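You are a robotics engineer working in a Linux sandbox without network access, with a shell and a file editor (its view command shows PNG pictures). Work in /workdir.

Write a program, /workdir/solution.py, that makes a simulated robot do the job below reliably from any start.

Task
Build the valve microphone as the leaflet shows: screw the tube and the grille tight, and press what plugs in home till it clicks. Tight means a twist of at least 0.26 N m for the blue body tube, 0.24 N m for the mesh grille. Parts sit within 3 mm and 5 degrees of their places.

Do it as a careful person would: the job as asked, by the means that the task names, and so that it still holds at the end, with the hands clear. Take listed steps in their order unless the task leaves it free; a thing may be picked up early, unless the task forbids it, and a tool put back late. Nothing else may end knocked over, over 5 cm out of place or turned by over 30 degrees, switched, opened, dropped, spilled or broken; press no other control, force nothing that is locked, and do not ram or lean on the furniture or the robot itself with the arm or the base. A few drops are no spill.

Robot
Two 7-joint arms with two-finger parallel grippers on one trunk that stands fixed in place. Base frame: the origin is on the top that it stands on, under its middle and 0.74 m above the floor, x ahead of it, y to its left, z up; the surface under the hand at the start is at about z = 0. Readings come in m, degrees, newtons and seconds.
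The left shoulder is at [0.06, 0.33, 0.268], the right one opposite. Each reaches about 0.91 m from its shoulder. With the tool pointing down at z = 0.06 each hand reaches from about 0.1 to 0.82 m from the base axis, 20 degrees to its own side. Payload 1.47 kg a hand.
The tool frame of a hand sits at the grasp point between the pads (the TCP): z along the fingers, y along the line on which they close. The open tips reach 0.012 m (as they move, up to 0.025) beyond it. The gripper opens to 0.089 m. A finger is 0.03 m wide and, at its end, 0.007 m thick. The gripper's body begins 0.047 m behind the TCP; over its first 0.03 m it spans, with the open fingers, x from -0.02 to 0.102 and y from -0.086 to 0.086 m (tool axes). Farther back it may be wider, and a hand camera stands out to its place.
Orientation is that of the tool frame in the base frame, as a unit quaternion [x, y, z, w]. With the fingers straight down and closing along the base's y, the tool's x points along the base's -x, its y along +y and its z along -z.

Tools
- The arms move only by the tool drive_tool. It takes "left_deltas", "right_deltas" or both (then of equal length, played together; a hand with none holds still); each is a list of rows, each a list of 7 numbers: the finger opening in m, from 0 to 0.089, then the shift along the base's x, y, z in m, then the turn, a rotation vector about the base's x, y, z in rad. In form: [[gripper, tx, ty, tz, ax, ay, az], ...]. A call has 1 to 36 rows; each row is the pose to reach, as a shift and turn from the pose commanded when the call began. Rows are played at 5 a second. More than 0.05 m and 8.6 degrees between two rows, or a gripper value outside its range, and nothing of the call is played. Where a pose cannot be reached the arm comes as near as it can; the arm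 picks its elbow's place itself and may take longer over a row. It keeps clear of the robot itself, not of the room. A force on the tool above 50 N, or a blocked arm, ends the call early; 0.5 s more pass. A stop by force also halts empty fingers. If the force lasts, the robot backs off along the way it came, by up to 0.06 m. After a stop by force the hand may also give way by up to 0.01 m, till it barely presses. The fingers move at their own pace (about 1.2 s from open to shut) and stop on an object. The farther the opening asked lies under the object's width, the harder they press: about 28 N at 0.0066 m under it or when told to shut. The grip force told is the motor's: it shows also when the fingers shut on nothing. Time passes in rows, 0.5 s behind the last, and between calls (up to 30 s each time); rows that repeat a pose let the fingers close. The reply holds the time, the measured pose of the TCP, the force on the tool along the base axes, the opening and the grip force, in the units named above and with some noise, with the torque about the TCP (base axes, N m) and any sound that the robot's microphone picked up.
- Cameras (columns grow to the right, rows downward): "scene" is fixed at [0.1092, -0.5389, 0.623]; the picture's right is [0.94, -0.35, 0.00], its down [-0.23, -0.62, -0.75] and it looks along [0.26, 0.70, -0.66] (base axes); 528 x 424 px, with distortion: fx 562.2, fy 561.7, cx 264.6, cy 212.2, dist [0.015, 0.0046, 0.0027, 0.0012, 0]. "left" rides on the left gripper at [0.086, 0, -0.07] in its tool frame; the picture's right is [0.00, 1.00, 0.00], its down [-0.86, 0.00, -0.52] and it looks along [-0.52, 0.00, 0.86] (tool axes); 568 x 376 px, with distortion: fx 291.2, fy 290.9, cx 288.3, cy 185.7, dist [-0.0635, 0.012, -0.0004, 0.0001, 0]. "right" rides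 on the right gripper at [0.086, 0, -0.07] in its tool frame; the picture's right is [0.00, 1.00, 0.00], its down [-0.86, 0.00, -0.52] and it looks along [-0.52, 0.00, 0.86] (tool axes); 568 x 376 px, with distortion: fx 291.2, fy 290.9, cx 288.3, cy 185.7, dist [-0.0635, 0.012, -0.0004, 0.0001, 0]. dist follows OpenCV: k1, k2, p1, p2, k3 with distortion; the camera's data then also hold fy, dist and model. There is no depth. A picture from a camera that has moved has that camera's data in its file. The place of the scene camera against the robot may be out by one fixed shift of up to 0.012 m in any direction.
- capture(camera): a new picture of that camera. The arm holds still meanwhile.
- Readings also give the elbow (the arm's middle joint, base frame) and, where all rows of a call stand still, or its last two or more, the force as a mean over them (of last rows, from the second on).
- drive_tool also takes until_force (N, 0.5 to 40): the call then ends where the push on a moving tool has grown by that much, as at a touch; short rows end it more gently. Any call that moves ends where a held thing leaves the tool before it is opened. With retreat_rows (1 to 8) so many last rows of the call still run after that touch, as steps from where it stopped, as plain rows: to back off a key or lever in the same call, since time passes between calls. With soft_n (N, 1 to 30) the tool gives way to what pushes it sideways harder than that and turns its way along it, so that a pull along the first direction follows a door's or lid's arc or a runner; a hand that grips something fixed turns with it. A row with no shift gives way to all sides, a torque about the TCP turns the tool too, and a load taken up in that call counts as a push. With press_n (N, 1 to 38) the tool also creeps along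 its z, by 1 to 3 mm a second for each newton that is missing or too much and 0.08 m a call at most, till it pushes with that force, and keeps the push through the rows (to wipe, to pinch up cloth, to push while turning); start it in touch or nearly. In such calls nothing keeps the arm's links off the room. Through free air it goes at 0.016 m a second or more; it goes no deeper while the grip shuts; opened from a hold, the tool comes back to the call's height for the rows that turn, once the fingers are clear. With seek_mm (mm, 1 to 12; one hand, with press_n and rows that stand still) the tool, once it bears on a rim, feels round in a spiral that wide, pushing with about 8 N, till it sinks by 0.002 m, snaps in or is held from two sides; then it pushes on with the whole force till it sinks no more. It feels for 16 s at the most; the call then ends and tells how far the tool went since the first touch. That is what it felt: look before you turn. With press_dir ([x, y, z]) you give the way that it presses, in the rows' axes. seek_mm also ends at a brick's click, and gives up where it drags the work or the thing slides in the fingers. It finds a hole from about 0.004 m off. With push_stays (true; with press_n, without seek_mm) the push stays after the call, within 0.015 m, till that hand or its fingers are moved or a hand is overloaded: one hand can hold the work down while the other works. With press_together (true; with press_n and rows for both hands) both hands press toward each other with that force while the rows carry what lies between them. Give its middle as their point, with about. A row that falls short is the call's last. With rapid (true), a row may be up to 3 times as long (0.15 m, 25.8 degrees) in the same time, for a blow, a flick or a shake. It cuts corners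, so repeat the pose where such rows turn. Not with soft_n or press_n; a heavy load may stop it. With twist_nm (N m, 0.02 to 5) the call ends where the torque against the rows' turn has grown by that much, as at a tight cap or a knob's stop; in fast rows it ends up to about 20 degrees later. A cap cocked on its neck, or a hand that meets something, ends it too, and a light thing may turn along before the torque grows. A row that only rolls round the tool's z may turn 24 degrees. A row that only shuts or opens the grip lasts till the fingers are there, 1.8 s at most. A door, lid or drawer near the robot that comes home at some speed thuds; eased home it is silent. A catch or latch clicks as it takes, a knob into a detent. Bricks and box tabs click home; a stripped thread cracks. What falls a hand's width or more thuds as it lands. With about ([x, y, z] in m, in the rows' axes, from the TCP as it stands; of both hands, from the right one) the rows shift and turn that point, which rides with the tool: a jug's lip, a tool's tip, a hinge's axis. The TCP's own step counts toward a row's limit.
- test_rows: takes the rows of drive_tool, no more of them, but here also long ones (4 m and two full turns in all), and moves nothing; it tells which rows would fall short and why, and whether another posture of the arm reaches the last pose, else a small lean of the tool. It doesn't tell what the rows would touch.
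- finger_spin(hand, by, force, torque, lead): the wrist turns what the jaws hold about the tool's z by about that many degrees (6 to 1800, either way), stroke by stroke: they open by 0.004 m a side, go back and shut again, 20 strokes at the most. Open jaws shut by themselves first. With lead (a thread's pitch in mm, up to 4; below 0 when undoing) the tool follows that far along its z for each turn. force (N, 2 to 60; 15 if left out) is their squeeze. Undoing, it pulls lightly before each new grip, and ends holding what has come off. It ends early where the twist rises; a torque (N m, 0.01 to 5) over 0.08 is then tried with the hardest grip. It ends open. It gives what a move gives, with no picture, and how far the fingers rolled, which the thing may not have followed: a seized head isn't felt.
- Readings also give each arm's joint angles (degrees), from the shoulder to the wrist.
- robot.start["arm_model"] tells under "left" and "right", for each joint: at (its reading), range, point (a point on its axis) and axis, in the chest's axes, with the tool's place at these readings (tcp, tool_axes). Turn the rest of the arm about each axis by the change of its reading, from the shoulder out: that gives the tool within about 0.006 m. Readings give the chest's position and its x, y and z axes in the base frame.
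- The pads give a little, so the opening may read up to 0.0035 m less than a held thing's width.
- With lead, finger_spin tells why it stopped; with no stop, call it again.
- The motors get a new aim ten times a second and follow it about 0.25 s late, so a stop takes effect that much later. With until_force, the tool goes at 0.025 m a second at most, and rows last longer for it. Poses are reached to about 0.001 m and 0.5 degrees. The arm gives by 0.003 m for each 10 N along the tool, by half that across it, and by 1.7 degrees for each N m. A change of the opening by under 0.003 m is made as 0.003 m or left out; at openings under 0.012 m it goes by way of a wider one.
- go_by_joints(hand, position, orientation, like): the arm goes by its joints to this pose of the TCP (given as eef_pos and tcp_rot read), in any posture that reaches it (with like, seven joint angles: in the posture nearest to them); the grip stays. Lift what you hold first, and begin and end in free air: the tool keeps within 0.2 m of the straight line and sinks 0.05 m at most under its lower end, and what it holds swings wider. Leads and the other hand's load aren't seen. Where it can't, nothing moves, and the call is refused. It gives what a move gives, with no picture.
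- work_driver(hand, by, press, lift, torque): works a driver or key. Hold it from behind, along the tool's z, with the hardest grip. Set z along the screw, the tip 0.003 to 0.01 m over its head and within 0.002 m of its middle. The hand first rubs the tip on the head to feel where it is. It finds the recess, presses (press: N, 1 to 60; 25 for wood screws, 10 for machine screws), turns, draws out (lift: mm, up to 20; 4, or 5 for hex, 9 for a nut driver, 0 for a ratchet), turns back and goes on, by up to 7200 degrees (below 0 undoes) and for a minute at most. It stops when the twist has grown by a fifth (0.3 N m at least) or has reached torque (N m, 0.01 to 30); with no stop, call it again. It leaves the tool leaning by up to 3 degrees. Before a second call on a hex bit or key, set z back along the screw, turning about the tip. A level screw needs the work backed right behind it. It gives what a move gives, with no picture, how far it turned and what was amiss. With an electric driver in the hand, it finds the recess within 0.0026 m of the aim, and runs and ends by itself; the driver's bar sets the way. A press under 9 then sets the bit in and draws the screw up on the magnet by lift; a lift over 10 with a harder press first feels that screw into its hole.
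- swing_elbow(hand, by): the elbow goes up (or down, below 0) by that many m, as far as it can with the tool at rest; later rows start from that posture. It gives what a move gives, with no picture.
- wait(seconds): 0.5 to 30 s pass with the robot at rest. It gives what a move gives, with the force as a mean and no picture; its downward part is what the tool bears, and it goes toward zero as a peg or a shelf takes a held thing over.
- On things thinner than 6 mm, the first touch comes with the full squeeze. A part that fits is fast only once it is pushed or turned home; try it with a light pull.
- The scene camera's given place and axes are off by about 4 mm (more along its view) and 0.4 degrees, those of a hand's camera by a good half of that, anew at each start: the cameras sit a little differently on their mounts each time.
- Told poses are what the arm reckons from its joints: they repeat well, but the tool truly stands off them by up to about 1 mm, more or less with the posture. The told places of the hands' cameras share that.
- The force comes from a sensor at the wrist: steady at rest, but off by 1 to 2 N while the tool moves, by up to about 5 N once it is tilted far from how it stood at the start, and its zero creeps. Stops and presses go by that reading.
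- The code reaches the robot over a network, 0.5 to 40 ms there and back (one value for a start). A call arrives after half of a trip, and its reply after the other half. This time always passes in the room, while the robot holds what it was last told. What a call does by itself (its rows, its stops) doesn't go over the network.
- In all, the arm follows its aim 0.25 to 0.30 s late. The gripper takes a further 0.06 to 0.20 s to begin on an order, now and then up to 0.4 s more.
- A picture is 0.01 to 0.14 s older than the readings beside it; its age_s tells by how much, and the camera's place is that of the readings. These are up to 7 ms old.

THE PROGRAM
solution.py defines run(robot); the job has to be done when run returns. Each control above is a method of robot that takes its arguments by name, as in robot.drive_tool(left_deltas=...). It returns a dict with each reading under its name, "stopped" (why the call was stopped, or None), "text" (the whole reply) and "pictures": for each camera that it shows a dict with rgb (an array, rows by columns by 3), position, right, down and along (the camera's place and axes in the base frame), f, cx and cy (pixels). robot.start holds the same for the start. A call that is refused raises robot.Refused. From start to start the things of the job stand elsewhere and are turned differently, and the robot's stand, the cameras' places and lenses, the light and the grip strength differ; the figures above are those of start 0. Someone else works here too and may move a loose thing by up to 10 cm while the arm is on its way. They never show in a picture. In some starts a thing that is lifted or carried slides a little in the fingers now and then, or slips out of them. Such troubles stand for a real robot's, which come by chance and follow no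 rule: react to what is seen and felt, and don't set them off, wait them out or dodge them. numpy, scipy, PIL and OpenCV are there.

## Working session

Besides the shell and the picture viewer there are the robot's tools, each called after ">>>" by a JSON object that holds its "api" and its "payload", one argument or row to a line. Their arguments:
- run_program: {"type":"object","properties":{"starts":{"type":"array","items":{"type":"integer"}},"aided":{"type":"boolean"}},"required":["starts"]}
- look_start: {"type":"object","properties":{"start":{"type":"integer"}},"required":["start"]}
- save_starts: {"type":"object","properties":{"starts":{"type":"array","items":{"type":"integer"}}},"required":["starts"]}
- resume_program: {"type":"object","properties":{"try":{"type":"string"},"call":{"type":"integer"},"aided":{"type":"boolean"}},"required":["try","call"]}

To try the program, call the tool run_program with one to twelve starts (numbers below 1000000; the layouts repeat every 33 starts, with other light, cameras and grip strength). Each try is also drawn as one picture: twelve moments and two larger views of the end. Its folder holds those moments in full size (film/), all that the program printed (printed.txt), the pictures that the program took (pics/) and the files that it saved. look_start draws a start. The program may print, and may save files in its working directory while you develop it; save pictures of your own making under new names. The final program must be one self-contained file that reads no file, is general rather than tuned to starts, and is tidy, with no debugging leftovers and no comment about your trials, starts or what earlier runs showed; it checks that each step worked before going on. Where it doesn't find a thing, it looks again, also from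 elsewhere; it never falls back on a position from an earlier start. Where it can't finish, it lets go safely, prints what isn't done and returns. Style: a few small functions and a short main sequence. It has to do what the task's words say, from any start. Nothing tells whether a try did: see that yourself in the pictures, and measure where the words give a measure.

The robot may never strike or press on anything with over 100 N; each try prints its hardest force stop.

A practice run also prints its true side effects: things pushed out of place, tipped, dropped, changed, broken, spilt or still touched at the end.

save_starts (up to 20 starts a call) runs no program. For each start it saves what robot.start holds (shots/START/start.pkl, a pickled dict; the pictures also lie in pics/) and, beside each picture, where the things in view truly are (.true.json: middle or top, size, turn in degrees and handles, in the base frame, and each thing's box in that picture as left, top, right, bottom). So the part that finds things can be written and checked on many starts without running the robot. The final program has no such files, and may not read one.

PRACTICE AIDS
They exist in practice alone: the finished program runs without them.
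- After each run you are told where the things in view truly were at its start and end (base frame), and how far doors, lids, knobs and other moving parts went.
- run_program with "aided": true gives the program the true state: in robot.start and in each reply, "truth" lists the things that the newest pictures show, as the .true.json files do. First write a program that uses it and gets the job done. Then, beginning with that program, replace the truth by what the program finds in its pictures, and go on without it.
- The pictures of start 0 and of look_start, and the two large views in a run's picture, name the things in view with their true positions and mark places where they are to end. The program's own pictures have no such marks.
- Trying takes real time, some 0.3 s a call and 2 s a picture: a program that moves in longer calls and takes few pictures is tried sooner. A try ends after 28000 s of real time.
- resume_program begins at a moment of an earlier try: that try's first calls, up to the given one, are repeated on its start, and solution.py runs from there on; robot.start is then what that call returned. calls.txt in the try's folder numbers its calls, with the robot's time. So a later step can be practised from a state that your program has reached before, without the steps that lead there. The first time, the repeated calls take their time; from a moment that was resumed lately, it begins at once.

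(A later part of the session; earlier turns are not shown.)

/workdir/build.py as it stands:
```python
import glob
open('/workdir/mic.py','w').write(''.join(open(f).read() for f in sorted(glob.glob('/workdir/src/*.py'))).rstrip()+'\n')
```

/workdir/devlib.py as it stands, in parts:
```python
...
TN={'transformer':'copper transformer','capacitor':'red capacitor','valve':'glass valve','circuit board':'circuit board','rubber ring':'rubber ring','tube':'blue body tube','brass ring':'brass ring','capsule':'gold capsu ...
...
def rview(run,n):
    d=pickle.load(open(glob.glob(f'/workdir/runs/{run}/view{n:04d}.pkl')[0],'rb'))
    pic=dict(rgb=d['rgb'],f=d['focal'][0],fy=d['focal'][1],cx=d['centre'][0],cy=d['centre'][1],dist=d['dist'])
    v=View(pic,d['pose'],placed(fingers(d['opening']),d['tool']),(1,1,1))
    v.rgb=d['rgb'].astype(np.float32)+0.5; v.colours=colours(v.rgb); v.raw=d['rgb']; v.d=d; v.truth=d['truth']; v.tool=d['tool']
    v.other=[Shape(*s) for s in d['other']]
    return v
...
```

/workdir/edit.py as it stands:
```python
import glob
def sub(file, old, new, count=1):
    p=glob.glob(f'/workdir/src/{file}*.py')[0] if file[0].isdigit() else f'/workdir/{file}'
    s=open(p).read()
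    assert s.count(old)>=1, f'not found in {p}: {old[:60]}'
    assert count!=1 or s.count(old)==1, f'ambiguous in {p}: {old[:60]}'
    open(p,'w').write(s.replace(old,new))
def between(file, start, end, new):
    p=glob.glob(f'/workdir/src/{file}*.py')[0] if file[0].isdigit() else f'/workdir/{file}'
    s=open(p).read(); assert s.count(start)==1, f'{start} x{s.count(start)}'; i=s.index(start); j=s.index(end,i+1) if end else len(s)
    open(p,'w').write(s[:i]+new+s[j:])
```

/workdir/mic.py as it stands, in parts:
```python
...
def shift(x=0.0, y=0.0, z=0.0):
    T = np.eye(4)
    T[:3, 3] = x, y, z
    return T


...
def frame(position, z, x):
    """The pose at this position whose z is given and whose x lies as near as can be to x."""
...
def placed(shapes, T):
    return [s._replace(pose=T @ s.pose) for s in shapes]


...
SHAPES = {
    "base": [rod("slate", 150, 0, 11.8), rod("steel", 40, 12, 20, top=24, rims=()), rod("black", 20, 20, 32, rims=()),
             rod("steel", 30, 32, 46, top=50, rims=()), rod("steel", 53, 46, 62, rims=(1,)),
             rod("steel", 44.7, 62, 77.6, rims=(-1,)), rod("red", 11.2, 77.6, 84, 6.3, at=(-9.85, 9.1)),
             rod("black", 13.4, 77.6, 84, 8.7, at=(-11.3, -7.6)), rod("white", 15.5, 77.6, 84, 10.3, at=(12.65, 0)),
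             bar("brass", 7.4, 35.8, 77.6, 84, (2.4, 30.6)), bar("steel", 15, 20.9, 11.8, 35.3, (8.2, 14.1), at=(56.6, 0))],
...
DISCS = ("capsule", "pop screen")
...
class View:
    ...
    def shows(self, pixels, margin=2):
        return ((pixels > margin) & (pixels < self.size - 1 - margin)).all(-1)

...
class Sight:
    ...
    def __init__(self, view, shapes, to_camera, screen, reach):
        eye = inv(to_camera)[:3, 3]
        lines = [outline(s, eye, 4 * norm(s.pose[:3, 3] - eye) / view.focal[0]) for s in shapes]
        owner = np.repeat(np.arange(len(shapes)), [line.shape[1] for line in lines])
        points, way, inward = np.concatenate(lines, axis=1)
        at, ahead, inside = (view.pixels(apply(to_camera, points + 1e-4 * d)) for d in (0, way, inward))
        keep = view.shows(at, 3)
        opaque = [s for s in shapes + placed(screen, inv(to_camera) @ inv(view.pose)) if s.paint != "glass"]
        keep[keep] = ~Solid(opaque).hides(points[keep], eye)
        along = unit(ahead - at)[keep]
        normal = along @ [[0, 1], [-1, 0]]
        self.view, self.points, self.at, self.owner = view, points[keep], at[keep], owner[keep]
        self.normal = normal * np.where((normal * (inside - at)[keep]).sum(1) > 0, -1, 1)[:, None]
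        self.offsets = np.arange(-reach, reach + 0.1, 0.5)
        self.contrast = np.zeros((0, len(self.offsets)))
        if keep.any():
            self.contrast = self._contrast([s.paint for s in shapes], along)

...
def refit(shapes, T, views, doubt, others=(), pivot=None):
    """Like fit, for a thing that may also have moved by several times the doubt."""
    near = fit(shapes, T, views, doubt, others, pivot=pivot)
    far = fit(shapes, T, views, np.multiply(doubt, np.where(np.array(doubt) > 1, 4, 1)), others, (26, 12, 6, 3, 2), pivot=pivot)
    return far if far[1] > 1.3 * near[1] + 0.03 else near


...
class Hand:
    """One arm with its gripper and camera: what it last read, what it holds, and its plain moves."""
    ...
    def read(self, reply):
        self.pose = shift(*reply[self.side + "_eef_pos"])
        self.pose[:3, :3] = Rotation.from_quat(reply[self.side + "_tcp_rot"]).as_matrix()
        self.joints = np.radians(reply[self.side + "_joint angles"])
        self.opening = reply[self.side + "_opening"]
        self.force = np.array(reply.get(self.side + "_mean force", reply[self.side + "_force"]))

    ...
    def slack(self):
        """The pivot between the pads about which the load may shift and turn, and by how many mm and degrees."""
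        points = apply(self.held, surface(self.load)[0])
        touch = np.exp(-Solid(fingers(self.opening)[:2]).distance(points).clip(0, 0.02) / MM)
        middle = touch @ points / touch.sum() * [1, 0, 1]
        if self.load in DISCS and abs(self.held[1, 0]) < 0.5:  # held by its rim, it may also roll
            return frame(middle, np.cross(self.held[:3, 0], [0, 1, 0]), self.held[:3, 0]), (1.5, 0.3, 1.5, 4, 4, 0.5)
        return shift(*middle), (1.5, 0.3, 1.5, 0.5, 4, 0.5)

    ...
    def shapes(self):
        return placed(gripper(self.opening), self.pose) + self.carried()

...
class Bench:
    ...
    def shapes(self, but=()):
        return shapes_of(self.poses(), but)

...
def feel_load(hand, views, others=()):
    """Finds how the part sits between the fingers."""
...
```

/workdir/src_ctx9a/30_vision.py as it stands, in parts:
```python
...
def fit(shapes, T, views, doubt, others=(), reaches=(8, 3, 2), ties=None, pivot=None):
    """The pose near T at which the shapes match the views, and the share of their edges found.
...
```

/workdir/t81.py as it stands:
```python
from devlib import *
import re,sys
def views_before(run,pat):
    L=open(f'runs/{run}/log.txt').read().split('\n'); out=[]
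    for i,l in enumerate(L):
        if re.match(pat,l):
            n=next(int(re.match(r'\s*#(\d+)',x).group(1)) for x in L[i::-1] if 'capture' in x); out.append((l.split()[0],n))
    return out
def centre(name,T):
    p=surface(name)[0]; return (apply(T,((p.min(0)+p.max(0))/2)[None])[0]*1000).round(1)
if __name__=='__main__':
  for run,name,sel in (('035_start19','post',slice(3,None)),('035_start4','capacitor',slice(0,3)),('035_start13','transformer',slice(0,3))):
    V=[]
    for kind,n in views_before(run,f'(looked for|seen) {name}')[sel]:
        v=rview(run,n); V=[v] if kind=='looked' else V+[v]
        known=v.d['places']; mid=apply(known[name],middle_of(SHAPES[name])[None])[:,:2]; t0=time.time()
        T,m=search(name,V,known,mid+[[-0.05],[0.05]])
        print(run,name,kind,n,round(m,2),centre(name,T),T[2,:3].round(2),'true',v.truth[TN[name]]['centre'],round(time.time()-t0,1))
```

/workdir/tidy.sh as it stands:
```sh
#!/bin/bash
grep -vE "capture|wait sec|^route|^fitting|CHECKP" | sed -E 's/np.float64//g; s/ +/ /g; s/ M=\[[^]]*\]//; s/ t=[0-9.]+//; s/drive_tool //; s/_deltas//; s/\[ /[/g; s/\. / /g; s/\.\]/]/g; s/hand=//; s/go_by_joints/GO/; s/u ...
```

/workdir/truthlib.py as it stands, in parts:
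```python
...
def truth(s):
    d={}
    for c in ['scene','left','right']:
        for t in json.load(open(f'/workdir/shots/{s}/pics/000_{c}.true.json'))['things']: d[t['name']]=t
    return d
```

View /workdir/v/a.png

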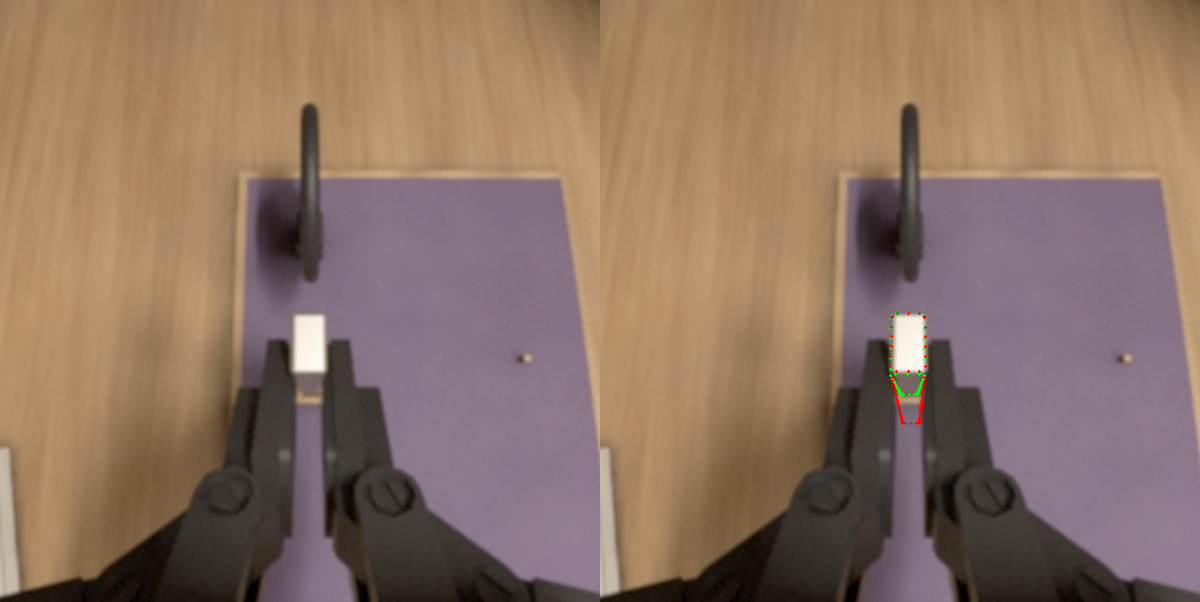

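```bash
cd /workdir && sed -n '1,/^class Sight/p' src/30_vision.py; cat t74.py t75.py; sed -n '/^def outline/,/^def /p' src/10_geometry.py
```

```text
# ---------------------------------------------------------------- seeing

SWELL = 0.3  # pixels by which all of a thing's edges may seem to lie farther out or in


def colours(rgb):
    """Redness, yellowness and lightness of each pixel, all as logarithms."""
    return np.log(rgb + np.float32(8)) @ np.float32([[1, 0, 1 / 3], [-1, 1, 1 / 3], [0, -1, 1 / 3]])


def colour_cast(picture):
    """The camera's cast in this light, as a factor for each channel, judged by the table's wood."""
    seen = colours(picture["rgb"]).reshape(-1, 3)
    wood = seen[(np.abs(seen - WOOD) < [0.14, 0.18, 0.7]).all(1)]
    red, yellow, _ = np.median(np.r_[wood, [WOOD] * 500], axis=0) - WOOD
    return np.exp([red, 0, -yellow])


class View:
    """A hand camera's picture, with the place that it was taken from."""

    def __init__(self, picture, pose, fingers, cast):
        self.pose, self.fingers = pose, fingers
        self.focal = np.array([picture["f"], picture["fy"]])
        self.centre = np.array([picture["cx"], picture["cy"]])
        self.dist = picture["dist"]
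        self.rgb = cv2.GaussianBlur(picture["rgb"].astype(np.float32), (0, 0), 0.6) / np.float32(cast)
        self.size = np.array(self.rgb.shape[1::-1])
        self.colours = colours(self.rgb)
        self.grounds = {paint: self._density(paint) for paint in ("wood", "beige", "purple")}
        self.strange, self.table = 0.01 + 0.1 * self._density("steel"), self._table_density()
        self.blind = self.covered(fingers)
        self.maps, self.fresh = {}, np.ones(self.blind.shape, np.float32)

    def pixels(self, points):
        """Pixels of points given in the camera's axes."""
        depth = np.maximum(points[..., 2], 0.001)
        x, y = np.clip(points[..., 0] / depth, -1.5, 1.5), np.clip(points[..., 1] / depth, -1.5, 1.5)
        r2 = x * x + y * y
        k1, k2, p1, p2, _ = self.dist
        scale = 1 + r2 * (k1 + k2 * r2) + 2 * (p2 * x + p1 * y)
        (fx, fy), (cx, cy) = self.focal.tolist(), self.centre.tolist()
        return np.stack([cx + fx * (x * scale + p2 * r2), cy + fy * (y * scale + p1 * r2)], axis=-1)

    def project(self, points):
        return self.pixels(apply(inv(self.pose).astype(points.dtype), points))

    def indices(self, points):
        """The rows and columns at which these points show; those outside fall on the border."""
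        return tuple(np.moveaxis(np.clip(self.project(points) + 0.5, 0, self.size - 1).astype(int), -1, 0)[::-1])

    def shows(self, pixels, margin=2):
        return ((pixels > margin) & (pixels < self.size - 1 - margin)).all(-1)

    def covered(self, shapes):
        """The pixels that these shapes cover, and the picture's border."""
        mask = np.ones(self.size[::-1], np.uint8)
        mask[1:-1, 1:-1] = 0
        for shape in shapes:
            points = apply(inv(self.pose), skin(shape, shape.half.max() / 5))
            if (points[:, 2] > 0.02).sum() > 2:
                hull = cv2.convexHull(np.int32(np.rint(self.pixels(points[points[:, 2] > 0.02]))))
                cv2.polylines(cv2.fillConvexPoly(mask, hull, 1), [hull], True, 1, 4)
        return mask > 0

    def without(self, shapes):
        """The same view, blind where these shapes stand."""
        view = copy(self)
        view.blind = self.blind | self.covered(shapes)
        return view

    def beside(self, shapes, T, screen):
        """The same view, with no heed to the edges of these shapes."""
        sight, view, lines = Sight(self, shapes, inv(self.pose) @ T, self.fingers + screen, 1), copy(self), np.zeros(self.blind.shape, np.uint8)
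        along = 3 * sight.normal[:, ::-1] * [1, -1]
        cv2.polylines(lines, np.int32(np.rint(np.stack([sight.at - along, sight.at + along], axis=1))), False, 1)
        view.fresh = np.float32(distance_transform_edt(1 - lines) / 3).clip(0.2, 1) ** 2
        return view

    def _density(self, paint):
        total = 0
        for share, *tone in np.float32(PAINTS[paint]) / 100:
            mean, sd = np.reshape(tone, (2, 3))
            total = total + share / sd.prod() / 16 * np.exp(-0.5 * np.square((self.colours - mean) / sd) @ np.ones(3, np.float32))
        return total

    def _table_density(self):
        """How common each pixel's tone is on the table as this picture shows it, with its shadows and its sheen."""
        sizes = np.array([0.015, 0.02, 0.15])
        bins = np.clip((self.colours - WOOD) / sizes + 12, 0, 23).astype(int)
        smooth = cv2.blur(self.colours, (7, 7))
        table = (np.abs(smooth - WOOD) < [0.11, 0.15, 1.2]).all(2) & (np.abs(smooth - self.colours)[..., 2] < 0.08)
        counts = gaussian_filter(np.histogramdd(bins[table], [np.arange(25)] * 3)[0], 1)
        return np.float32(counts / (table.sum() + 5000) / sizes.prod())[tuple(np.moveaxis(bins, 2, 0))]

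    def _weave(self):
        """From 0 to 1: how finely each spot is patterned both ways."""
        grain = cv2.medianBlur(np.sqrt(cv2.cornerMinEigenVal(np.log(self.rgb.mean(2) + 40), 5).clip(0)), 5)
        return 1 / (1 + ((0.015 + 1.3 * np.median(grain)) / (grain + 1e-6)) ** 4)

    def likeness(self, paint):
        """For each pixel, from 0 to 1, how much more it looks like this paint than like the table or a board."""
        if paint not in self.maps:
            density = self._density(paint)
            ground = sum(d for p, d in self.grounds.items() if p != paint) + self.table * (paint not in self.grounds)
            self.maps[paint] = density / (density + self.strange + ground)
            if paint == "mesh":
                self.maps[paint] = self._weave() * (0.6 + 0.4 * cv2.blur(self.maps[paint], (5, 5)))
        return self.maps[paint]


def sample(image, pixels):
    flat = pixels.reshape(-1, pixels.shape[-2], 2).astype(np.float32)
    values = cv2.remap(image, flat, None, cv2.INTER_LINEAR, borderMode=cv2.BORDER_REPLICATE)
    return values.reshape(pixels.shape[:-1] + image.shape[2:])


class Sight:
from devlib import *
import t71,sys,collections
# offline relate on saved views: errors in tilt and in the centre against the base
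out=[]
part=int(sys.argv[2]); 
for i,(run,k,ns,l) in enumerate(t71.cases(sys.argv[3] if len(sys.argv)>3 else '',['034','035'])):
    if i%2!=part and part<2: continue
    try:
        bench,hand,own,watch=t71.load_case(run,ns); relate(bench,hand,own)
    except Trouble as e: print(run,k,e); continue
    except Exception as e: print(run,k,l[:30],repr(e)[:80]); continue
    T=hand.pose@hand.held; t=watch.truth[TN[hand.load]]; tb=watch.truth['microphone base']
    e=(t71.centre_of(hand.load,T)-bench.places['base'][:3,3]-np.array(t['centre'])+np.array(tb['centre'])*[1,1,0])*1000
    tilt=np.degrees(np.arccos(min(T[2,2],1))); tt=min(t['tilt'],180-t['tilt'])
    out.append((hand.load,run,l,k,e,tilt,tt))
pickle.dump(out,open(f'/tmp/rel_{sys.argv[1]}_{part}.pkl','wb'))
import pickle,sys,numpy as np,glob
np.set_printoptions(precision=1,suppress=True,linewidth=200)
R={t:sum([pickle.load(open(f,'rb')) for f in sorted(glob.glob(f'/tmp/rel_{t}_*.pkl'))],[]) for t in sys.argv[1:]}
for name in dict.fromkeys(r[0] for r in R[sys.argv[-1]]):
    s=f'{name:14s}'
    for t,rows in R.items():
        rows=[r for r in rows if r[0]==name]; e=np.array([np.hypot(*r[4][:2]) for r in rows]); d=np.array([r[5]-r[6] for r in rows])
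        s+=f' | {t}: n={len(rows)} xy rms {np.sqrt((e**2).mean()):.2f} >2:{(e>2).sum():2d} tilt rms {np.sqrt((d**2).mean()):.2f} >2.5:{(abs(d)>2.5).sum():2d}'
    print(s)
def outline(shape, eye, spacing):
    """Points on a shape's edges and silhouette, with the edge's direction and the way into the shape."""
    up, half, lines = EYE[2, :3], shape.half, []
    for end in shape.rims:
        walls = [(half[:2] + shape.taper * end * half[2], 1)] + [(shape.bore, -1)] * bool(shape.bore[0])
        for size, side in walls:
            points, normals = loop(size, shape.round, spacing * max(1, half[:2].max() / 0.03))
            lines.append((points + end * half[2] * up, np.cross(up, normals), -side * normals - end * up))
    z = spread(half[2], spacing * max(1, half.max() / 0.03))[:, None]
    if shape.round:
        e = apply(inv(shape.pose), eye[None])[0]
        cosine = (half[0] + shape.taper * e[2]) / (np.hypot(e[0], e[1]) + 1e-9)
        angles = np.arctan2(e[1], e[0]) + np.array([-1, 1]) * np.arccos(cosine) if abs(cosine) < 1 else []
        corners = [half[0] * np.array([np.cos(a), np.sin(a), 0]) for a in angles]
    else:
        corners = [np.array([i * half[0], j * half[1], 0]) for i, j in product((-1, 1), repeat=2)]
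    for corner in corners:
        way, one = up + shape.taper * unit(corner), np.ones_like(z)
        lines.append((corner + z * way, one * way, -one * unit(corner)))
    if not lines:
        return np.zeros((3, 0, 3))
    points, way, inward = (np.concatenate(x) for x in zip(*lines))
    return np.array([apply(shape.pose, points), way @ shape.pose[:3, :3].T, inward @ shape.pose[:3, :3].T])


def sparse(points, radius):
```

```bash
cd /workdir && export OMP_NUM_THREADS=1 OPENBLAS_NUM_THREADS=1; cat t71.py | head -40; sed -i "s/\['034','035'\]/['035','037']/" t74.py; cat > t85.py <<'EOF'
# feel_load right after the pick, own view only: error of tilt and centre against truth
from t81 import *
import mic
out=[]
for i,run in enumerate(sorted(r.split('/')[1] for r in glob.glob('runs/03[457]_start*'))):
    if i%2!=int(sys.argv[2]): continue
    L=open(f'runs/{run}/log.txt').read().split('\n')
    for k,l in enumerate(L):
        if l.startswith('in hand') and 'capture' in L[k-1] and not L[k+1].startswith('relate'):
            n=int(re.match(r'\s*#(\d+)',L[k-1]).group(1)); v=rview(run,n); d=v.d; name=d['load']
            if not name or TN[name] not in v.truth: continue
            h=Hand.__new__(Hand); h.held=d['held']; h.load=name; h.opening=d['opening']; h.pose=d['tool']; h.width=h.opening
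            before=h.pose@h.held
            try: feel_load(h,[v])
            except Trouble: continue
            t=v.truth[TN[name]]; T=h.pose@h.held
            f=lambda T:(norm(centre(name,T)-np.array(t['centre'])*1000), np.degrees(np.arccos(np.clip(T[2,2],-1,1)))-t['tilt'])
            out.append((name,run,n,*f(T),*f(before)))
pickle.dump(out,open(f'/tmp/feel_{sys.argv[1]}_{sys.argv[2]}.pkl','wb'))
EOF
cat > t86.py <<'EOF'
import pickle,sys,numpy as np,glob
R={t:sum([pickle.load(open(f,'rb')) for f in sorted(glob.glob(f'/tmp/feel_{t}_*.pkl'))],[]) for t in sys.argv[1:]}
for name in dict.fromkeys(r[0] for r in R[sys.argv[-1]]):
    s=f'{name:14s}'
    for t,rows in [('prior',[r[:3]+r[5:] for r in R[sys.argv[-1]]])]+list(R.items()):
        e=np.array([r[3:5] for r in rows if r[0]==name]); e=e[abs(e[:,1])<60]
        s+=f' | {t}: n={len(e)} pos {np.sqrt((e[:,0]**2).mean()):.1f} >4:{(e[:,0]>4).sum():2d} tilt {np.sqrt((e[:,1]**2).mean()):.1f} >3:{(abs(e[:,1])>3).sum():2d}'
    print(s)
EOF
rm -f /tmp/rel_* /tmp/feel_*; time (python t85.py old 0 & python t85.py old 1; wait); python t86.py old; time (python t74.py old 0 & python t74.py old 1; wait) | tail -12; python t75.py old
```

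```text
from devlib import *
import sys, mic
from types import SimpleNamespace as NS
def cases(pat,runs):
    for f in sorted(sum([glob.glob(f'runs/{r}*/log.txt') if not r[-1].isdigit() or '_' not in r else [f'runs/{r}/log.txt'] for r in runs],[])):
        run=f.split('/')[1]
        for k,(ns,l) in enumerate(view_numbers(run,'^relate '+pat)):
            yield run,k,ns,l
def load_case(run,ns):
    V=[rview(run,n) for n in ns]; watch=V[-1]; own=[v for v in V if v.d['side']!=watch.d['side']][-1]
    d=own.d; name=d['load']; places=watch.d['places']
    fitted={n:inv(places['base'])@places[n] for n in list(SEATS)[:list(SEATS).index(name)] if n in places}
    hand=NS(load=name,held=d['held'],pose=d['tool'],opening=d['opening'],other=NS(look=lambda:watch))
    hand.carried=lambda: placed(SHAPES[name],hand.pose@hand.held)
    hand.shapes=lambda: placed(gripper(hand.opening),hand.pose)+hand.carried()
    hand.slack=lambda: Hand.slack(hand)
    bench=NS(places=dict(places),built=lambda: SHAPES['base']+shapes_of(fitted))
    return bench,hand,own,watch
def centre_of(name, T):
    p = surface(name)[0]
    return apply(T, ((p.min(0) + p.max(0)) / 2)[None])[0]
def draw(bench,hand,own,watch,half,out=330):
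    T=hand.pose@hand.held; c=apply(T,np.array([[0,0,0.012 if hand.load!="post" else 0.04]]))[0]
    return [overlay(v,SHAPES[hand.load],T,out,half*0.2/norm(v.pose[:3,3]-c),c,screen=v.fingers+hand.shapes()[:8]*(v is watch)+placed(bench.built(),bench.places['base'])) for v in (own,watch)]
if __name__=='__main__':
    cols=[]; half=float(sys.argv[2])
    for spec in sys.argv[3:]:
        run,k=spec.split(':'); ns,l=view_numbers(run,'^relate '+sys.argv[1])[int(k)]
        bench,hand,own,watch=load_case(run,ns)
        relate(bench,hand,own); T=hand.pose@hand.held; t=watch.truth[TN[hand.load]]
        print(spec,centre_of(hand.load,T)*1000,'tilt %.1f'%np.degrees(np.arccos(T[2,2])),'TRUE',np.array(t['centre'])*1000,t['tilt'])
        cols.append(np.vstack(draw(bench,hand,own,watch,half)))
    cv2.imwrite('v/a.png',np.hstack(cols))
transformer    | prior: n=102 pos 1.8 >4: 2 tilt 5.6 >3:19 | old: n=102 pos 1.7 >4: 1 tilt 5.4 >3:27
capacitor      | prior: n=114 pos 1.4 >4: 2 tilt 2.2 >3: 8 | old: n=114 pos 1.3 >4: 2 tilt 1.9 >3: 4
valve          | prior: n=86 pos 2.3 >4: 2 tilt 2.4 >3: 4 | old: n=86 pos 1.8 >4: 1 tilt 2.3 >3:13
circuit board  | prior: n=50 pos 1.2 >4: 1 tilt 1.1 >3: 1 | old: n=50 pos 1.2 >4: 0 tilt 1.0 >3: 1
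rubber ring    | prior: n=39 pos 1.2 >4: 0 tilt 1.0 >3: 1 | old: n=39 pos 1.0 >4: 0 tilt 0.6 >3: 0
tube           | prior: n=88 pos 1.8 >4: 1 tilt 0.4 >3: 0 | old: n=88 pos 1.0 >4: 0 tilt 0.3 >3: 0
brass ring     | prior: n=31 pos 1.2 >4: 0 tilt 0.7 >3: 0 | old: n=31 pos 1.0 >4: 0 tilt 0.6 >3: 0
capsule        | prior: n=43 pos 1.3 >4: 0 tilt 1.2 >3: 1 | old: n=43 pos 1.2 >4: 0 tilt 1.8 >3: 3
grille         | prior: n=79 pos 1.6 >4: 0 tilt 1.1 >3: 2 | old: n=79 pos 1.3 >4: 0 tilt 0.9 >3: 0
post           | prior: n=36 pos 1.4 >4: 0 tilt 0.4 >3: 0 | old: n=36 pos 2.5 >4: 4 tilt 2.3 >3: 6
pop screen     | prior: n=25 pos 1.1 >4: 0 tilt 0.5 >3: 0 | old: n=25 pos 1.7 >4: 0 tilt 1.3 >3: 0
037_start19 1 the transformer or the base doesn't show where it should
transformer    | old: n=49 xy rms 0.94 >2: 0 tilt rms 1.61 >2.5: 5
capacitor      | old: n=48 xy rms 0.75 >2: 0 tilt rms 0.63 >2.5: 0
valve          | old: n=48 xy rms 0.95 >2: 0 tilt rms 0.84 >2.5: 0
circuit board  | old: n=52 xy rms 1.13 >2: 2 tilt rms 0.63 >2.5: 0
rubber ring    | old: n=46 xy rms 0.79 >2: 0 tilt rms 0.48 >2.5: 0
tube           | old: n=46 xy rms 0.92 >2: 1 tilt rms 0.41 >2.5: 0
brass ring     | old: n=46 xy rms 1.13 >2: 2 tilt rms 0.51 >2.5: 0
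capsule        | old: n=52 xy rms 1.15 >2: 3 tilt rms 1.23 >2.5: 1
grille         | old: n=45 xy rms 1.70 >2: 6 tilt rms 21.38 >2.5: 3
post           | old: n=56 xy rms 5.33 >2:11 tilt rms 3.70 >2.5: 9
pop screen     | old: n=38 xy rms 1.43 >2: 6 tilt rms 0.95 >2.5: 1
real	0m46.612s
user	1m25.759s
sys	0m2.058s

real	3m44.677s
user	7m18.275s
sys	0m2.516s
```

```bash
cd /workdir && export OMP_NUM_THREADS=1 OPENBLAS_NUM_THREADS=1; cat > ed_e.py <<'EOF'
from edit import *
sub('30','''        keep = view.shows(at, 3)
''','''        stretch = norm(ahead - at, axis=1) * norm(points - eye, axis=1) / (1e-4 * view.focal[0])
        keep = view.shows(at, 3) & (np.diff(np.cumsum(np.minimum(stretch / 0.5, 1)) // 1, prepend=0) > 0)  # fewer on edges seen end on
''')
EOF
python ed_e.py; python build.py; (python t85.py thin 0 & python t85.py thin 1; wait);
cat > ed_f.py <<'EOF'
from edit import *
sub('30','''        self.maps, self.fresh = {}, np.ones(self.blind.shape, np.float32)
''','''        self.maps, self.fresh = {}, np.where(self.blind, np.float32(0.05), np.float32(1))
''')
sub('30','''        view.fresh = np.float32(distance_transform_edt(1 - lines) / 3).clip(0.2, 1) ** 2
''','''        view.fresh = np.minimum(self.fresh, np.float32(distance_transform_edt(1 - lines) / 3).clip(0.2, 1) ** 2)
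''')
EOF
python ed_f.py; python build.py; (python t85.py blind 0 & python t85.py blind 1; wait); python t86.py old thin blind | cut -c1-14,62-
```

```text
transformer   old: n=102 pos 1.7 >4: 1 tilt 5.4 >3:27 | thin: n=102 pos 1.7 >4: 1 tilt 5.4 >3:27 | blind: n=102 pos 1.9 >4: 2 tilt 5.6 >3:25
capacitor     old: n=114 pos 1.3 >4: 2 tilt 1.9 >3: 4 | thin: n=114 pos 1.3 >4: 2 tilt 1.9 >3: 4 | blind: n=114 pos 1.4 >4: 2 tilt 1.9 >3: 5
valve         ld: n=86 pos 1.8 >4: 1 tilt 2.3 >3:13 | thin: n=86 pos 1.8 >4: 1 tilt 2.2 >3:12 | blind: n=86 pos 2.0 >4: 2 tilt 2.0 >3:11
circuit board ld: n=50 pos 1.2 >4: 0 tilt 1.0 >3: 1 | thin: n=50 pos 1.2 >4: 0 tilt 1.0 >3: 1 | blind: n=50 pos 1.1 >4: 0 tilt 1.0 >3: 1
rubber ring   ld: n=39 pos 1.0 >4: 0 tilt 0.6 >3: 0 | thin: n=39 pos 1.0 >4: 0 tilt 0.6 >3: 0 | blind: n=39 pos 1.0 >4: 0 tilt 0.6 >3: 0
tube          ld: n=88 pos 1.0 >4: 0 tilt 0.3 >3: 0 | thin: n=88 pos 1.0 >4: 0 tilt 0.3 >3: 0 | blind: n=88 pos 1.0 >4: 0 tilt 0.3 >3: 0
brass ring    ld: n=31 pos 1.0 >4: 0 tilt 0.6 >3: 0 | thin: n=31 pos 1.0 >4: 0 tilt 0.6 >3: 0 | blind: n=31 pos 1.0 >4: 0 tilt 0.7 >3: 0
capsule       ld: n=43 pos 1.2 >4: 0 tilt 1.8 >3: 3 | thin: n=43 pos 1.2 >4: 0 tilt 1.7 >3: 4 | blind: n=43 pos 1.2 >4: 0 tilt 1.6 >3: 4
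grille        ld: n=79 pos 1.3 >4: 0 tilt 0.9 >3: 0 | thin: n=79 pos 1.3 >4: 0 tilt 0.9 >3: 0 | blind: n=79 pos 10.6 >4:15 tilt 2.8 >3:10
post          ld: n=36 pos 2.5 >4: 4 tilt 2.3 >3: 6 | thin: n=36 pos 1.9 >4: 3 tilt 1.7 >3: 3 | blind: n=36 pos 2.7 >4: 3 tilt 1.5 >3: 3
pop screen    ld: n=25 pos 1.7 >4: 0 tilt 1.3 >3: 0 | thin: n=25 pos 1.6 >4: 0 tilt 0.9 >3: 0 | blind: n=25 pos 1.7 >4: 1 tilt 1.0 >3: 0
```

```bash
cd /workdir && export OMP_NUM_THREADS=1 OPENBLAS_NUM_THREADS=1; cp src_ctx9a/30_vision.py src/30_vision.py; python ed_e.py; python build.py; cat > t87.py <<'EOF'
# found share and errors for tight / near / far fits of the load in the own view
from t81 import *
out=[]
for i,run in enumerate(sorted(r.split('/')[1] for r in glob.glob('runs/03[457]_start*'))):
    if i%2!=int(sys.argv[1]): continue
    L=open(f'runs/{run}/log.txt').read().split('\n')
    for k,l in enumerate(L):
        if l.startswith('in hand') and 'capture' in L[k-1] and not L[k+1].startswith('relate'):
            n=int(re.match(r'\s*#(\d+)',L[k-1]).group(1)); v=rview(run,n); d=v.d; name=d['load']
            if not name or TN[name] not in v.truth: continue
            h=Hand.__new__(Hand); h.held=d['held']; h.load=name; h.opening=d['opening']; h.pose=d['tool']; h.width=h.opening
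            t=v.truth[TN[name]]; pivot,doubt=h.slack(); doubt=np.array(doubt); res=[]
            for scale,reaches in ((0.01,(3,2)),(0.35,(5,3,2)),(1,(8,3,2)),(4,(26,12,6,3,2))):
                T,found=fit(placed(SHAPES[name],h.held),h.pose,[v],doubt*np.where(doubt>1,scale,1),h.shapes()[:8],reaches,pivot=pivot); T=T@h.held
                res.append((found,norm(centre(name,T)-np.array(t['centre'])*1000), np.degrees(np.arccos(np.clip(T[2,2],-1,1)))-t['tilt']))
            out.append((name,run,n,np.array(res)))
pickle.dump(out,open(f'/tmp/lev_{sys.argv[1]}.pkl','wb'))
EOF
(python t87.py 0 & python t87.py 1; wait); cat > t88.py <<'EOF'
import pickle,numpy as np
np.set_printoptions(precision=2,suppress=True,linewidth=200)
R=sum([pickle.load(open(f'/tmp/lev_{i}.pkl','rb')) for i in (0,1)],[])
def pick(r,a,b):
    k=1
    if r[2,0]>a*r[k,0]+b: k=2
    if r[3,0]>1.3*max(r[k,0],r[2,0])+0.03: k=3
    return r[k]
for name in dict.fromkeys(r[0] for r in R):
    rows=[r[3] for r in R if r[0]==name and abs(r[3][0,2])<60]; s=f'{name:13s}'
    for a,b in ((0,0),(1,0.01),(1,0.03),(1,0.06),(1.15,0.03),(9,9)):
        e=np.array([pick(r,a,b) for r in rows]); s+=f' | {np.sqrt((e[:,1]**2).mean()):.1f} {np.sqrt((e[:,2]**2).mean()):.1f} {(abs(e[:,2])>3).sum():2d}'
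    print(s)
for r in R:
    if r[0]=='post' and abs(pick(r[3],0,0)[2])>2: print(r[1],r[2],r[3].ravel())
EOF
python t88.py
```

```text
transformer   | 1.7 5.4 27 | 1.7 5.4 24 | 1.6 5.4 26 | 1.6 5.5 24 | 1.5 5.5 21 | 1.5 5.5 20
capacitor     | 1.3 1.9  4 | 1.3 1.9  4 | 1.3 2.0  4 | 1.3 2.1  4 | 1.4 2.1  4 | 1.4 2.1  4
valve         | 1.8 2.2 12 | 1.8 2.2 10 | 1.7 2.2  7 | 1.7 2.0  4 | 1.7 2.0  3 | 1.7 2.0  3
circuit board | 1.2 1.0  1 | 1.1 1.0  1 | 1.1 1.0  1 | 1.1 0.9  1 | 1.1 0.9  1 | 1.1 0.9  1
rubber ring   | 1.0 0.6  0 | 1.0 0.6  0 | 1.0 0.6  0 | 1.0 0.6  0 | 1.0 0.6  0 | 1.0 0.6  0
tube          | 1.0 0.3  0 | 1.0 0.3  0 | 1.0 0.3  0 | 1.0 0.3  0 | 1.0 0.3  0 | 1.0 0.3  0
brass ring    | 1.0 0.6  0 | 1.0 0.6  0 | 1.0 0.6  0 | 1.0 0.6  0 | 1.0 0.6  0 | 1.0 0.6  0
capsule       | 1.2 1.7  4 | 1.2 1.5  3 | 1.2 1.5  3 | 1.1 1.2  2 | 1.1 1.2  2 | 1.1 1.2  2
grille        | 1.3 0.9  0 | 1.3 0.9  0 | 1.4 0.8  0 | 1.4 0.8  0 | 1.4 0.9  0 | 1.4 0.9  0
post          | 1.9 1.7  3 | 1.6 1.5  2 | 1.6 1.5  2 | 1.6 1.4  2 | 1.3 0.8  0 | 1.3 0.7  0
pop screen    | 1.6 0.9  0 | 1.4 0.7  0 | 1.4 0.7  0 | 1.4 0.7  0 | 1.2 0.7  0 | 1.2 0.7  0
034_start3 1015 [0.74 1.17 0.18 0.74 1.52 0.23 0.73 1.74 2.12 0.74 3.84 2.52]
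035_start2 1085 [0.55 1.12 0.3  0.57 0.95 0.38 0.53 3.29 2.24 0.57 7.86 2.45]
035_start7 1320 [ 0.51  3.52 -1.91  0.51  3.52 -2.    0.58  4.25  6.09  0.63  5.05  8.58]
035_start14 1086 [0.47 1.47 0.97 0.6  1.45 1.09 0.59 4.12 3.85 0.58 4.93 4.19]
037_start19 1356 [0.48 2.27 0.18 0.51 2.46 2.09 0.52 2.66 2.19 0.57 9.92 9.81]
037_start19 1602 [ 0.16  2.49 -0.18  0.43  1.57  0.35  0.5   4.61 -4.12  0.63  2.96 -2.49]
```

```bash
cd /workdir && export OMP_NUM_THREADS=1 OPENBLAS_NUM_THREADS=1; cat > ed_g.py <<'EOF'
from edit import *
sub('30','''    """Like fit, for a thing that may also have moved by several times the doubt."""''','''    """Like fit, for a thing that may also have moved much farther in the ways that it is most in doubt."""''')
sub('30','np.multiply(doubt, np.where(np.array(doubt) > 1, 4, 1))','np.where(np.array(doubt) > 1, (7, 7, 7, 14, 14, 7), doubt)')
sub('50','''        if self.load in DISCS and abs(self.held[1, 0]) < 0.5:  # held by its rim, it may also roll
            return frame(middle, np.cross(self.held[:3, 0], [0, 1, 0]), self.held[:3, 0]), (1.5, 0.3, 1.5, 4, 4, 0.5)
        return shift(*middle), (1.5, 0.3, 1.5, 0.5, 4, 0.5)''','''        swing = np.clip(0.14 / norm(points - middle, axis=1).max(), 1.2, 4)
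        if self.load in DISCS and abs(self.held[1, 0]) < 0.5:  # held by its rim, it may also roll
            return frame(middle, np.cross(self.held[:3, 0], [0, 1, 0]), self.held[:3, 0]), (1.5, 0.3, 1.5, 4, swing, 0.5)
        return shift(*middle), (1.5, 0.3, 1.5, 0.5, swing, 0.5)''')
EOF
python ed_g.py; python build.py; (python t85.py len 0 & python t85.py len 1; wait);  python t86.py old len | cut -c1-14,62-; (python t74.py len 0 & python t74.py len 1; wait) | tail; python t75.py old len; cat t76.py
```

```text
transformer   old: n=102 pos 1.7 >4: 1 tilt 5.4 >3:27 | len: n=102 pos 1.7 >4: 1 tilt 5.4 >3:27
capacitor     old: n=114 pos 1.3 >4: 2 tilt 1.9 >3: 4 | len: n=114 pos 1.4 >4: 2 tilt 1.9 >3: 4
valve         ld: n=86 pos 1.8 >4: 1 tilt 2.3 >3:13 | len: n=86 pos 1.6 >4: 0 tilt 1.7 >3:11
circuit board ld: n=50 pos 1.2 >4: 0 tilt 1.0 >3: 1 | len: n=50 pos 1.2 >4: 0 tilt 1.1 >3: 2
rubber ring   ld: n=39 pos 1.0 >4: 0 tilt 0.6 >3: 0 | len: n=39 pos 1.0 >4: 0 tilt 0.6 >3: 0
tube          ld: n=88 pos 1.0 >4: 0 tilt 0.3 >3: 0 | len: n=88 pos 1.0 >4: 0 tilt 0.3 >3: 0
brass ring    ld: n=31 pos 1.0 >4: 0 tilt 0.6 >3: 0 | len: n=31 pos 1.0 >4: 0 tilt 0.6 >3: 0
capsule       ld: n=43 pos 1.2 >4: 0 tilt 1.8 >3: 3 | len: n=43 pos 1.2 >4: 0 tilt 1.7 >3: 4
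grille        ld: n=79 pos 1.3 >4: 0 tilt 0.9 >3: 0 | len: n=79 pos 1.3 >4: 0 tilt 0.9 >3: 0
post          ld: n=36 pos 2.5 >4: 4 tilt 2.3 >3: 6 | len: n=36 pos 1.4 >4: 0 tilt 0.8 >3: 0
pop screen    ld: n=25 pos 1.7 >4: 0 tilt 1.3 >3: 0 | len: n=25 pos 1.5 >4: 0 tilt 0.7 >3: 0
035_start19 3 the capacitor or the base doesn't show where it should
037_start19 1 the transformer or the base doesn't show where it should
transformer    | old: n=49 xy rms 0.94 >2: 0 tilt rms 1.61 >2.5: 5 | len: n=49 xy rms 0.93 >2: 0 tilt rms 1.51 >2.5: 4
capacitor      | old: n=48 xy rms 0.75 >2: 0 tilt rms 0.63 >2.5: 0 | len: n=47 xy rms 0.73 >2: 0 tilt rms 0.64 >2.5: 0
valve          | old: n=48 xy rms 0.95 >2: 0 tilt rms 0.84 >2.5: 0 | len: n=48 xy rms 0.95 >2: 0 tilt rms 0.87 >2.5: 1
circuit board  | old: n=52 xy rms 1.13 >2: 2 tilt rms 0.63 >2.5: 0 | len: n=52 xy rms 1.12 >2: 2 tilt rms 0.66 >2.5: 0
rubber ring    | old: n=46 xy rms 0.79 >2: 0 tilt rms 0.48 >2.5: 0 | len: n=46 xy rms 0.78 >2: 0 tilt rms 0.48 >2.5: 0
tube           | old: n=46 xy rms 0.92 >2: 1 tilt rms 0.41 >2.5: 0 | len: n=46 xy rms 0.91 >2: 0 tilt rms 0.40 >2.5: 0
brass ring     | old: n=46 xy rms 1.13 >2: 2 tilt rms 0.51 >2.5: 0 | len: n=46 xy rms 1.13 >2: 2 tilt rms 0.51 >2.5: 0
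capsule        | old: n=52 xy rms 1.15 >2: 3 tilt rms 1.23 >2.5: 1 | len: n=52 xy rms 1.11 >2: 2 tilt rms 1.24 >2.5: 2
grille         | old: n=45 xy rms 1.70 >2: 6 tilt rms 21.38 >2.5: 3 | len: n=45 xy rms 1.71 >2: 6 tilt rms 21.39 >2.5: 3
post           | old: n=56 xy rms 5.33 >2:11 tilt rms 3.70 >2.5: 9 | len: n=56 xy rms 4.89 >2:12 tilt rms 4.56 >2.5: 8
pop screen     | old: n=38 xy rms 1.43 >2: 6 tilt rms 0.95 >2.5: 1 | len: n=38 xy rms 1.48 >2: 9 tilt rms 0.91 >2.5: 1
import pickle,sys,numpy as np,glob
np.set_printoptions(precision=1,suppress=True,linewidth=200)
rows=sorted(sum([pickle.load(open(f,'rb')) for f in glob.glob(f'/tmp/rel_{sys.argv[1]}_*.pkl')],[]),key=lambda r:(r[0],r[1],r[3]))
import collections; c=collections.Counter()
for name,run,l,k,e,tilt,tt in rows:
    j=c[name,run]; c[name,run]+=1
    if (np.hypot(*e[:2])>2.2 or abs(tilt-tt)>2.5) and (len(sys.argv)<3 or name==sys.argv[2]): print(name,f'{run}:{j}',e,'tilt %.1f true %d'%(tilt,tt))
```

```bash
cd /workdir && export OMP_NUM_THREADS=1 OPENBLAS_NUM_THREADS=1; python t76.py len | grep -v "^transformer\|^valve"; python t71.py post 75 037_start19:0 037_start19:1 037_start19:2 037_start19:3
```

```text
capsule 035_start13:1 [0.  1.6 0.6] tilt 0.5 true 6
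capsule 035_start2:1 [-1.2 -1.   0.2] tilt 0.4 true 3
capsule 037_start9:1 [-1.3  2.1 -0.9] tilt 0.6 true 1
circuit board 035_start14:2 [ 0.4 -2.5  0.1] tilt 3.3 true 4
circuit board 035_start18:0 [-3.2  1.9  0.7] tilt 0.6 true 1
grille 035_start10:0 [-2.3  5.2  6.4] tilt 1.2 true 87
grille 035_start10:1 [-1.4  5.5 -4.4] tilt 1.8 true 88
grille 035_start10:2 [-1.8 -1.5  0.7] tilt 1.0 true 77
grille 037_start17:0 [ 0.7 -2.2 -0. ] tilt 0.6 true 0
grille 037_start19:0 [-2.2  0.1 -1. ] tilt 0.9 true 1
grille 037_start9:1 [ 0.3  2.2 -1. ] tilt 0.7 true 1
pop screen 035_start18:0 [ 1.7 -0.7  1.9] tilt 0.3 true 3
pop screen 037_start17:0 [-1.1 -2.4  0.1] tilt 3.9 true 6
pop screen 037_start17:1 [-0.8 -2.5 -0.5] tilt 0.7 true 1
pop screen 037_start22:1 [-1.4 -2.1 -1.4] tilt 0.8 true 0
pop screen 037_start30:0 [-2.1  1.8 -0.8] tilt 1.7 true 1
pop screen 037_start30:1 [-1.1  1.9 -1.4] tilt 1.5 true 4
post 035_start19:4 [-1.   2.1 -2.2] tilt 7.8 true 6
post 035_start7:0 [0.6 2.6 1.9] tilt 0.1 true 1
post 035_start7:1 [1.2 5.1 0.9] tilt 0.2 true 3
post 035_start7:2 [ 0.9  6.3 -0.7] tilt 3.0 true 13
post 035_start7:3 [0.8 6.  0.2] tilt 1.9 true 10
post 035_start7:5 [ 2.9  8.5 -3.9] tilt 0.7 true 13
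post 037_start19:0 [-0.4 -5.4 -6.3] tilt 1.1 true 7
post 037_start19:1 [ -2.3 -14.6  -4.5] tilt 0.7 true 14
post 037_start19:2 [ -4.  -20.   -3.9] tilt 1.8 true 17
post 037_start19:3 [ -3.6 -19.9  -6.6] tilt 0.6 true 20
037_start19:0 [223.7  222.3  107.07] tilt 1.1 TRUE [223. 229. 113.] 7
037_start19:1 [221.32 219.59 105.14] tilt 0.7 TRUE [222. 235. 109.] 14
037_start19:2 [220.33 218.48 110.49] tilt 1.8 TRUE [223. 239. 114.] 17
037_start19:3 [221.66 223.6  103.9 ] tilt 0.6 TRUE [225. 244. 110.] 20
```

View /workdir/v/a.png

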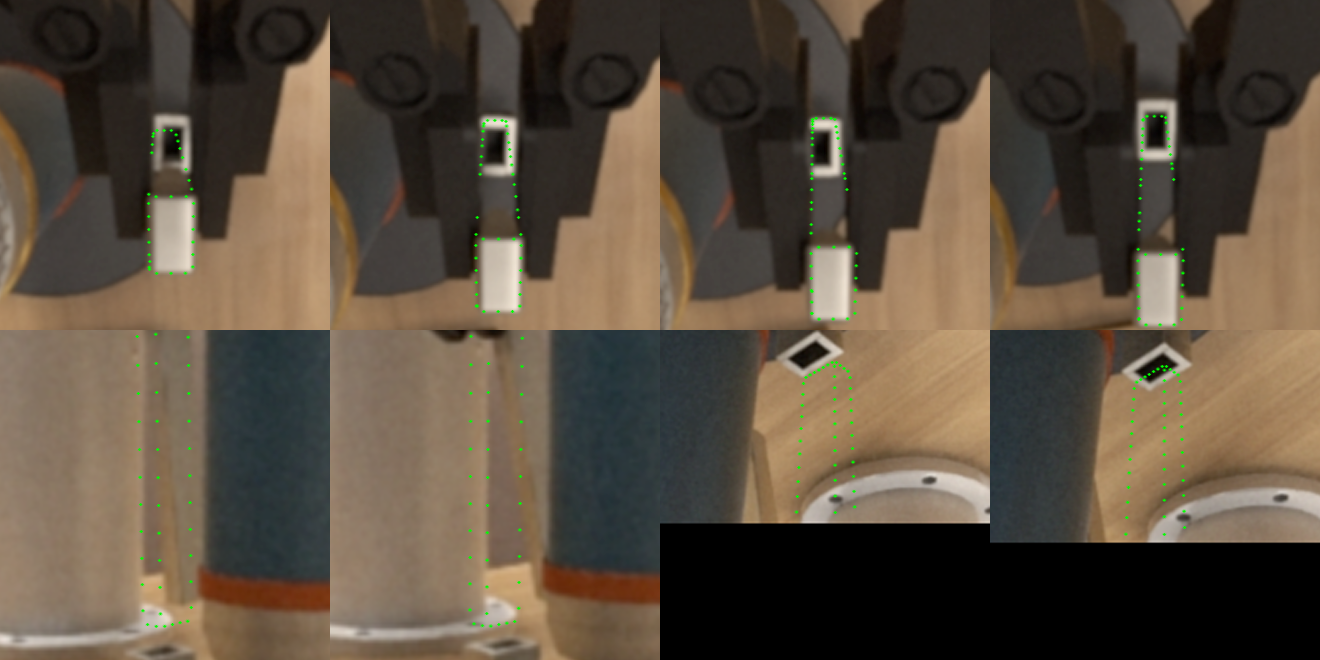

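```bash
cd /workdir && for s in 19 20 23 30 32; do echo "== $s"; grep -m1 -A14 "^slide" runs/037_start$s/log.txt | grep -v "^route\|capture\|wait" | head -1 | cut -c1-150;  awk '/^slide/{f=1} f&&/until_force=25/{g=4} g&&g--{print}' runs/037_start$s/log.txt | head -4 | ./tidy.sh 170; grep "^base" runs/037_start$s/log.txt | head -2 | cut -c1-150; done; grep "^fitting" runs/037_start19/log.txt | uniq | sed 's/np.float64//g' | tr '\n' ';' | cut -c1-900
```

```text
== 19
slide [38.  0.] 3.27 [1.87 0.  ] (53, 0)
 #73 right=21x[42 38.2 -0.2 0.2 -0.32 -0.03 -0 ] uf=25 -> p=[276.9 217.6 68.4] F=[-8.4 -4.7 11.1] w=51.7 g=26.7 
 #74 right=3x[63.7 0 0 0 0 0 0 ] -> p=[277.3 217.7 68.3] F=[-0.34 0.28 -0.31] w=63.2 g=0.0 
 #75 right=10x[63.7 0 0 42.27 0 0 0 ] uf=8 -> p=[283.3 216.3 74.5] F=[-0.9 -0.3 -1.1] w=63.6 g=0.6 stopped in row 3 (right hand): FORCE
base 0.59 [-0.4   0.14 -0.14] c=[244.9 217.2  41.5] tilt=0.0 TRUE [245. 218.  42.] tilt=0 yaw=-95.0
base 0.48 [-0.76  0.81 -0.4 ] c=[277.1 218.9  41.1] tilt=0.0 TRUE [277. 218.  42.] tilt=0 yaw=-94.0
== 20
slide [38.  0.] 0.12 [3.25 1.52] (53, 14)
 #72 right=20x[42 37.1 0 -0.1 -0.05 0 0.59] uf=25 -> p=[247.8 223.5 68.1] F=[-6.1 2.5 -0.9] w=51.6 g=25.2 
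 #73 right=3x[63.6 0 0 0 0 0 0 ] -> p=[249.1 223.3 67.6] F=[0.23 -0.17 0.02] w=63.3 g=0.1 
 #74 right=9x[63.6 0 0 35.4 0 0 0 ] uf=8 -> p=[254.6 222.8 104.3] F=[0.1 0.2 0.3] w=63.3 g=0.1 
base 0.72 [ 0.35  0.89 -0.49] c=[212.8 221.4  41.7] tilt=0.0 TRUE [212. 221.  42.] tilt=0 yaw=175.0
base 0.72 [ 0.6  -1.22 -0.25] c=[245.3 221.1  41.5] tilt=0.0 TRUE [244. 221.  42.] tilt=0 yaw=176.0
== 23
slide [38.  0.] 0.31 [1.5 1.5] (53, -14)
 #69 right=20x[42 37.6 0.1 -0.1 0 0 0 ] uf=25 -> p=[233.2 -108.9 68.1] F=[2.8 -0.9 0 ] w=51.2 g=25.3 stopped in row 17 (right hand): FORCE
 #70 right=3x[63.2 0 0 0 0 0 0 ] -> p=[233.1 -108.6 68.1] F=[0.09 -0.03 -0.31] w=62.7 g=0.0 
 #71 right=7x[63.2 0 0 25.64 0 0 0 ] uf=8 -> p=[231.9 -108.1 94.3] F=[0.2 -0.1 -0.4] w=62.7 g=0.0 
base 0.71 [-1.58 -1.46 -0.22] c=[ 202.2 -112.7   41.5] tilt=0.0 TRUE [ 204. -111.   42.] tilt=0 yaw=-171.0
base 0.61 [-0.29  0.44  0.25] c=[ 229.9 -112.7   41.7] tilt=0.0 TRUE [ 231. -112.   42.] tilt=0 yaw=-171.0
== 30
slide [ 17.32 -10.  ] 0.07 [2.44 0.53] (53, 0)
 #72 right=12x[42 17.32 -10.4 -1.1 -0.02 0.16 -0.09] uf=25 -> p=[228.1 191.2 69.3] F=[-6.8 1.7 0.9] w=51.5 g=26.5 
 #73 right=3x[63.5 0 0 0 0 0 0 ] -> p=[228.4 190.8 69.1] F=[0.02 0.05 0.03] w=63.6 g=0.1 
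 #74 right=8x[63.5 0 0 33.91 0 0 0 ] uf=8 -> p=[235.9 188.6 102.4] F=[0.1 -0.1 0.1] w=63.6 g=0.1 
base 0.61 [ 0.54  0.24 -0.8 ] c=[218.  199.1  41.2] tilt=0.0 TRUE [218. 199.  42.] tilt=0 yaw=-150.0
base 0.56 [-0.83  0.2  -0.12] c=[227.6 191.   41.1] tilt=0.0 TRUE [228. 191.  42.] tilt=0 yaw=-149.0
== 32
slide [  0. -38.] 0.71 [3.31 1.52] (53, 14)
 #115 right=21x[42 38.1 1.4 0.3 -0.21 0.36 -0.08] uf=25 -> p=[198.4 170.2 67.3] F=[-5.3 -6.7 2.9] w=51.6 g=25.9 
 #116 right=3x[63.6 0 0 0 0 0 0 ] -> p=[202.1 171 69.3] F=[-1.22 -0.8 0.07] w=63.3 g=0.1 
 #117 right=6x[63.6 0 0 21.69 0 0 0 ] uf=8 -> p=[202.2 171.4 90.8] F=[-0.6 -0.4 0.3] w=63.3 g=0.1 
base 0.03 [ 0.47 -0.18 -0.01] c=[208.5 211.6  41.5] tilt=0.0 TRUE [159. 170.  42.] tilt=0 yaw=-174.0
base 0.71 [-0.92  0.42 -0.18] c=[158.5 170.4  41.4] tilt=0.0 TRUE [159. 170.  42.] tilt=0 yaw=-174.0
fitting ('left', 0.0) ('right', 0.0);fitting ('left', 1.5) ('right', 0.0);fitting ('left', 1.6) ('right', 0.0);fitting ('left', 0.0) ('right', 0.0);fitting ('left', 0.6) ('right', 0.0);fitting ('left', 0.7) ('right', 0.0);fitting ('left', 0.0) ('right', 0.0);fitting ('left', 0.5) ('right', 0.0);fitting ('left', 3.8) ('right', 5.5);fitting ('left', 4.8) ('right', 4.1);fitting ('left', 4.3) ('right', 3.6);fitting ('left', 4.3) ('right', 3.7);
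```

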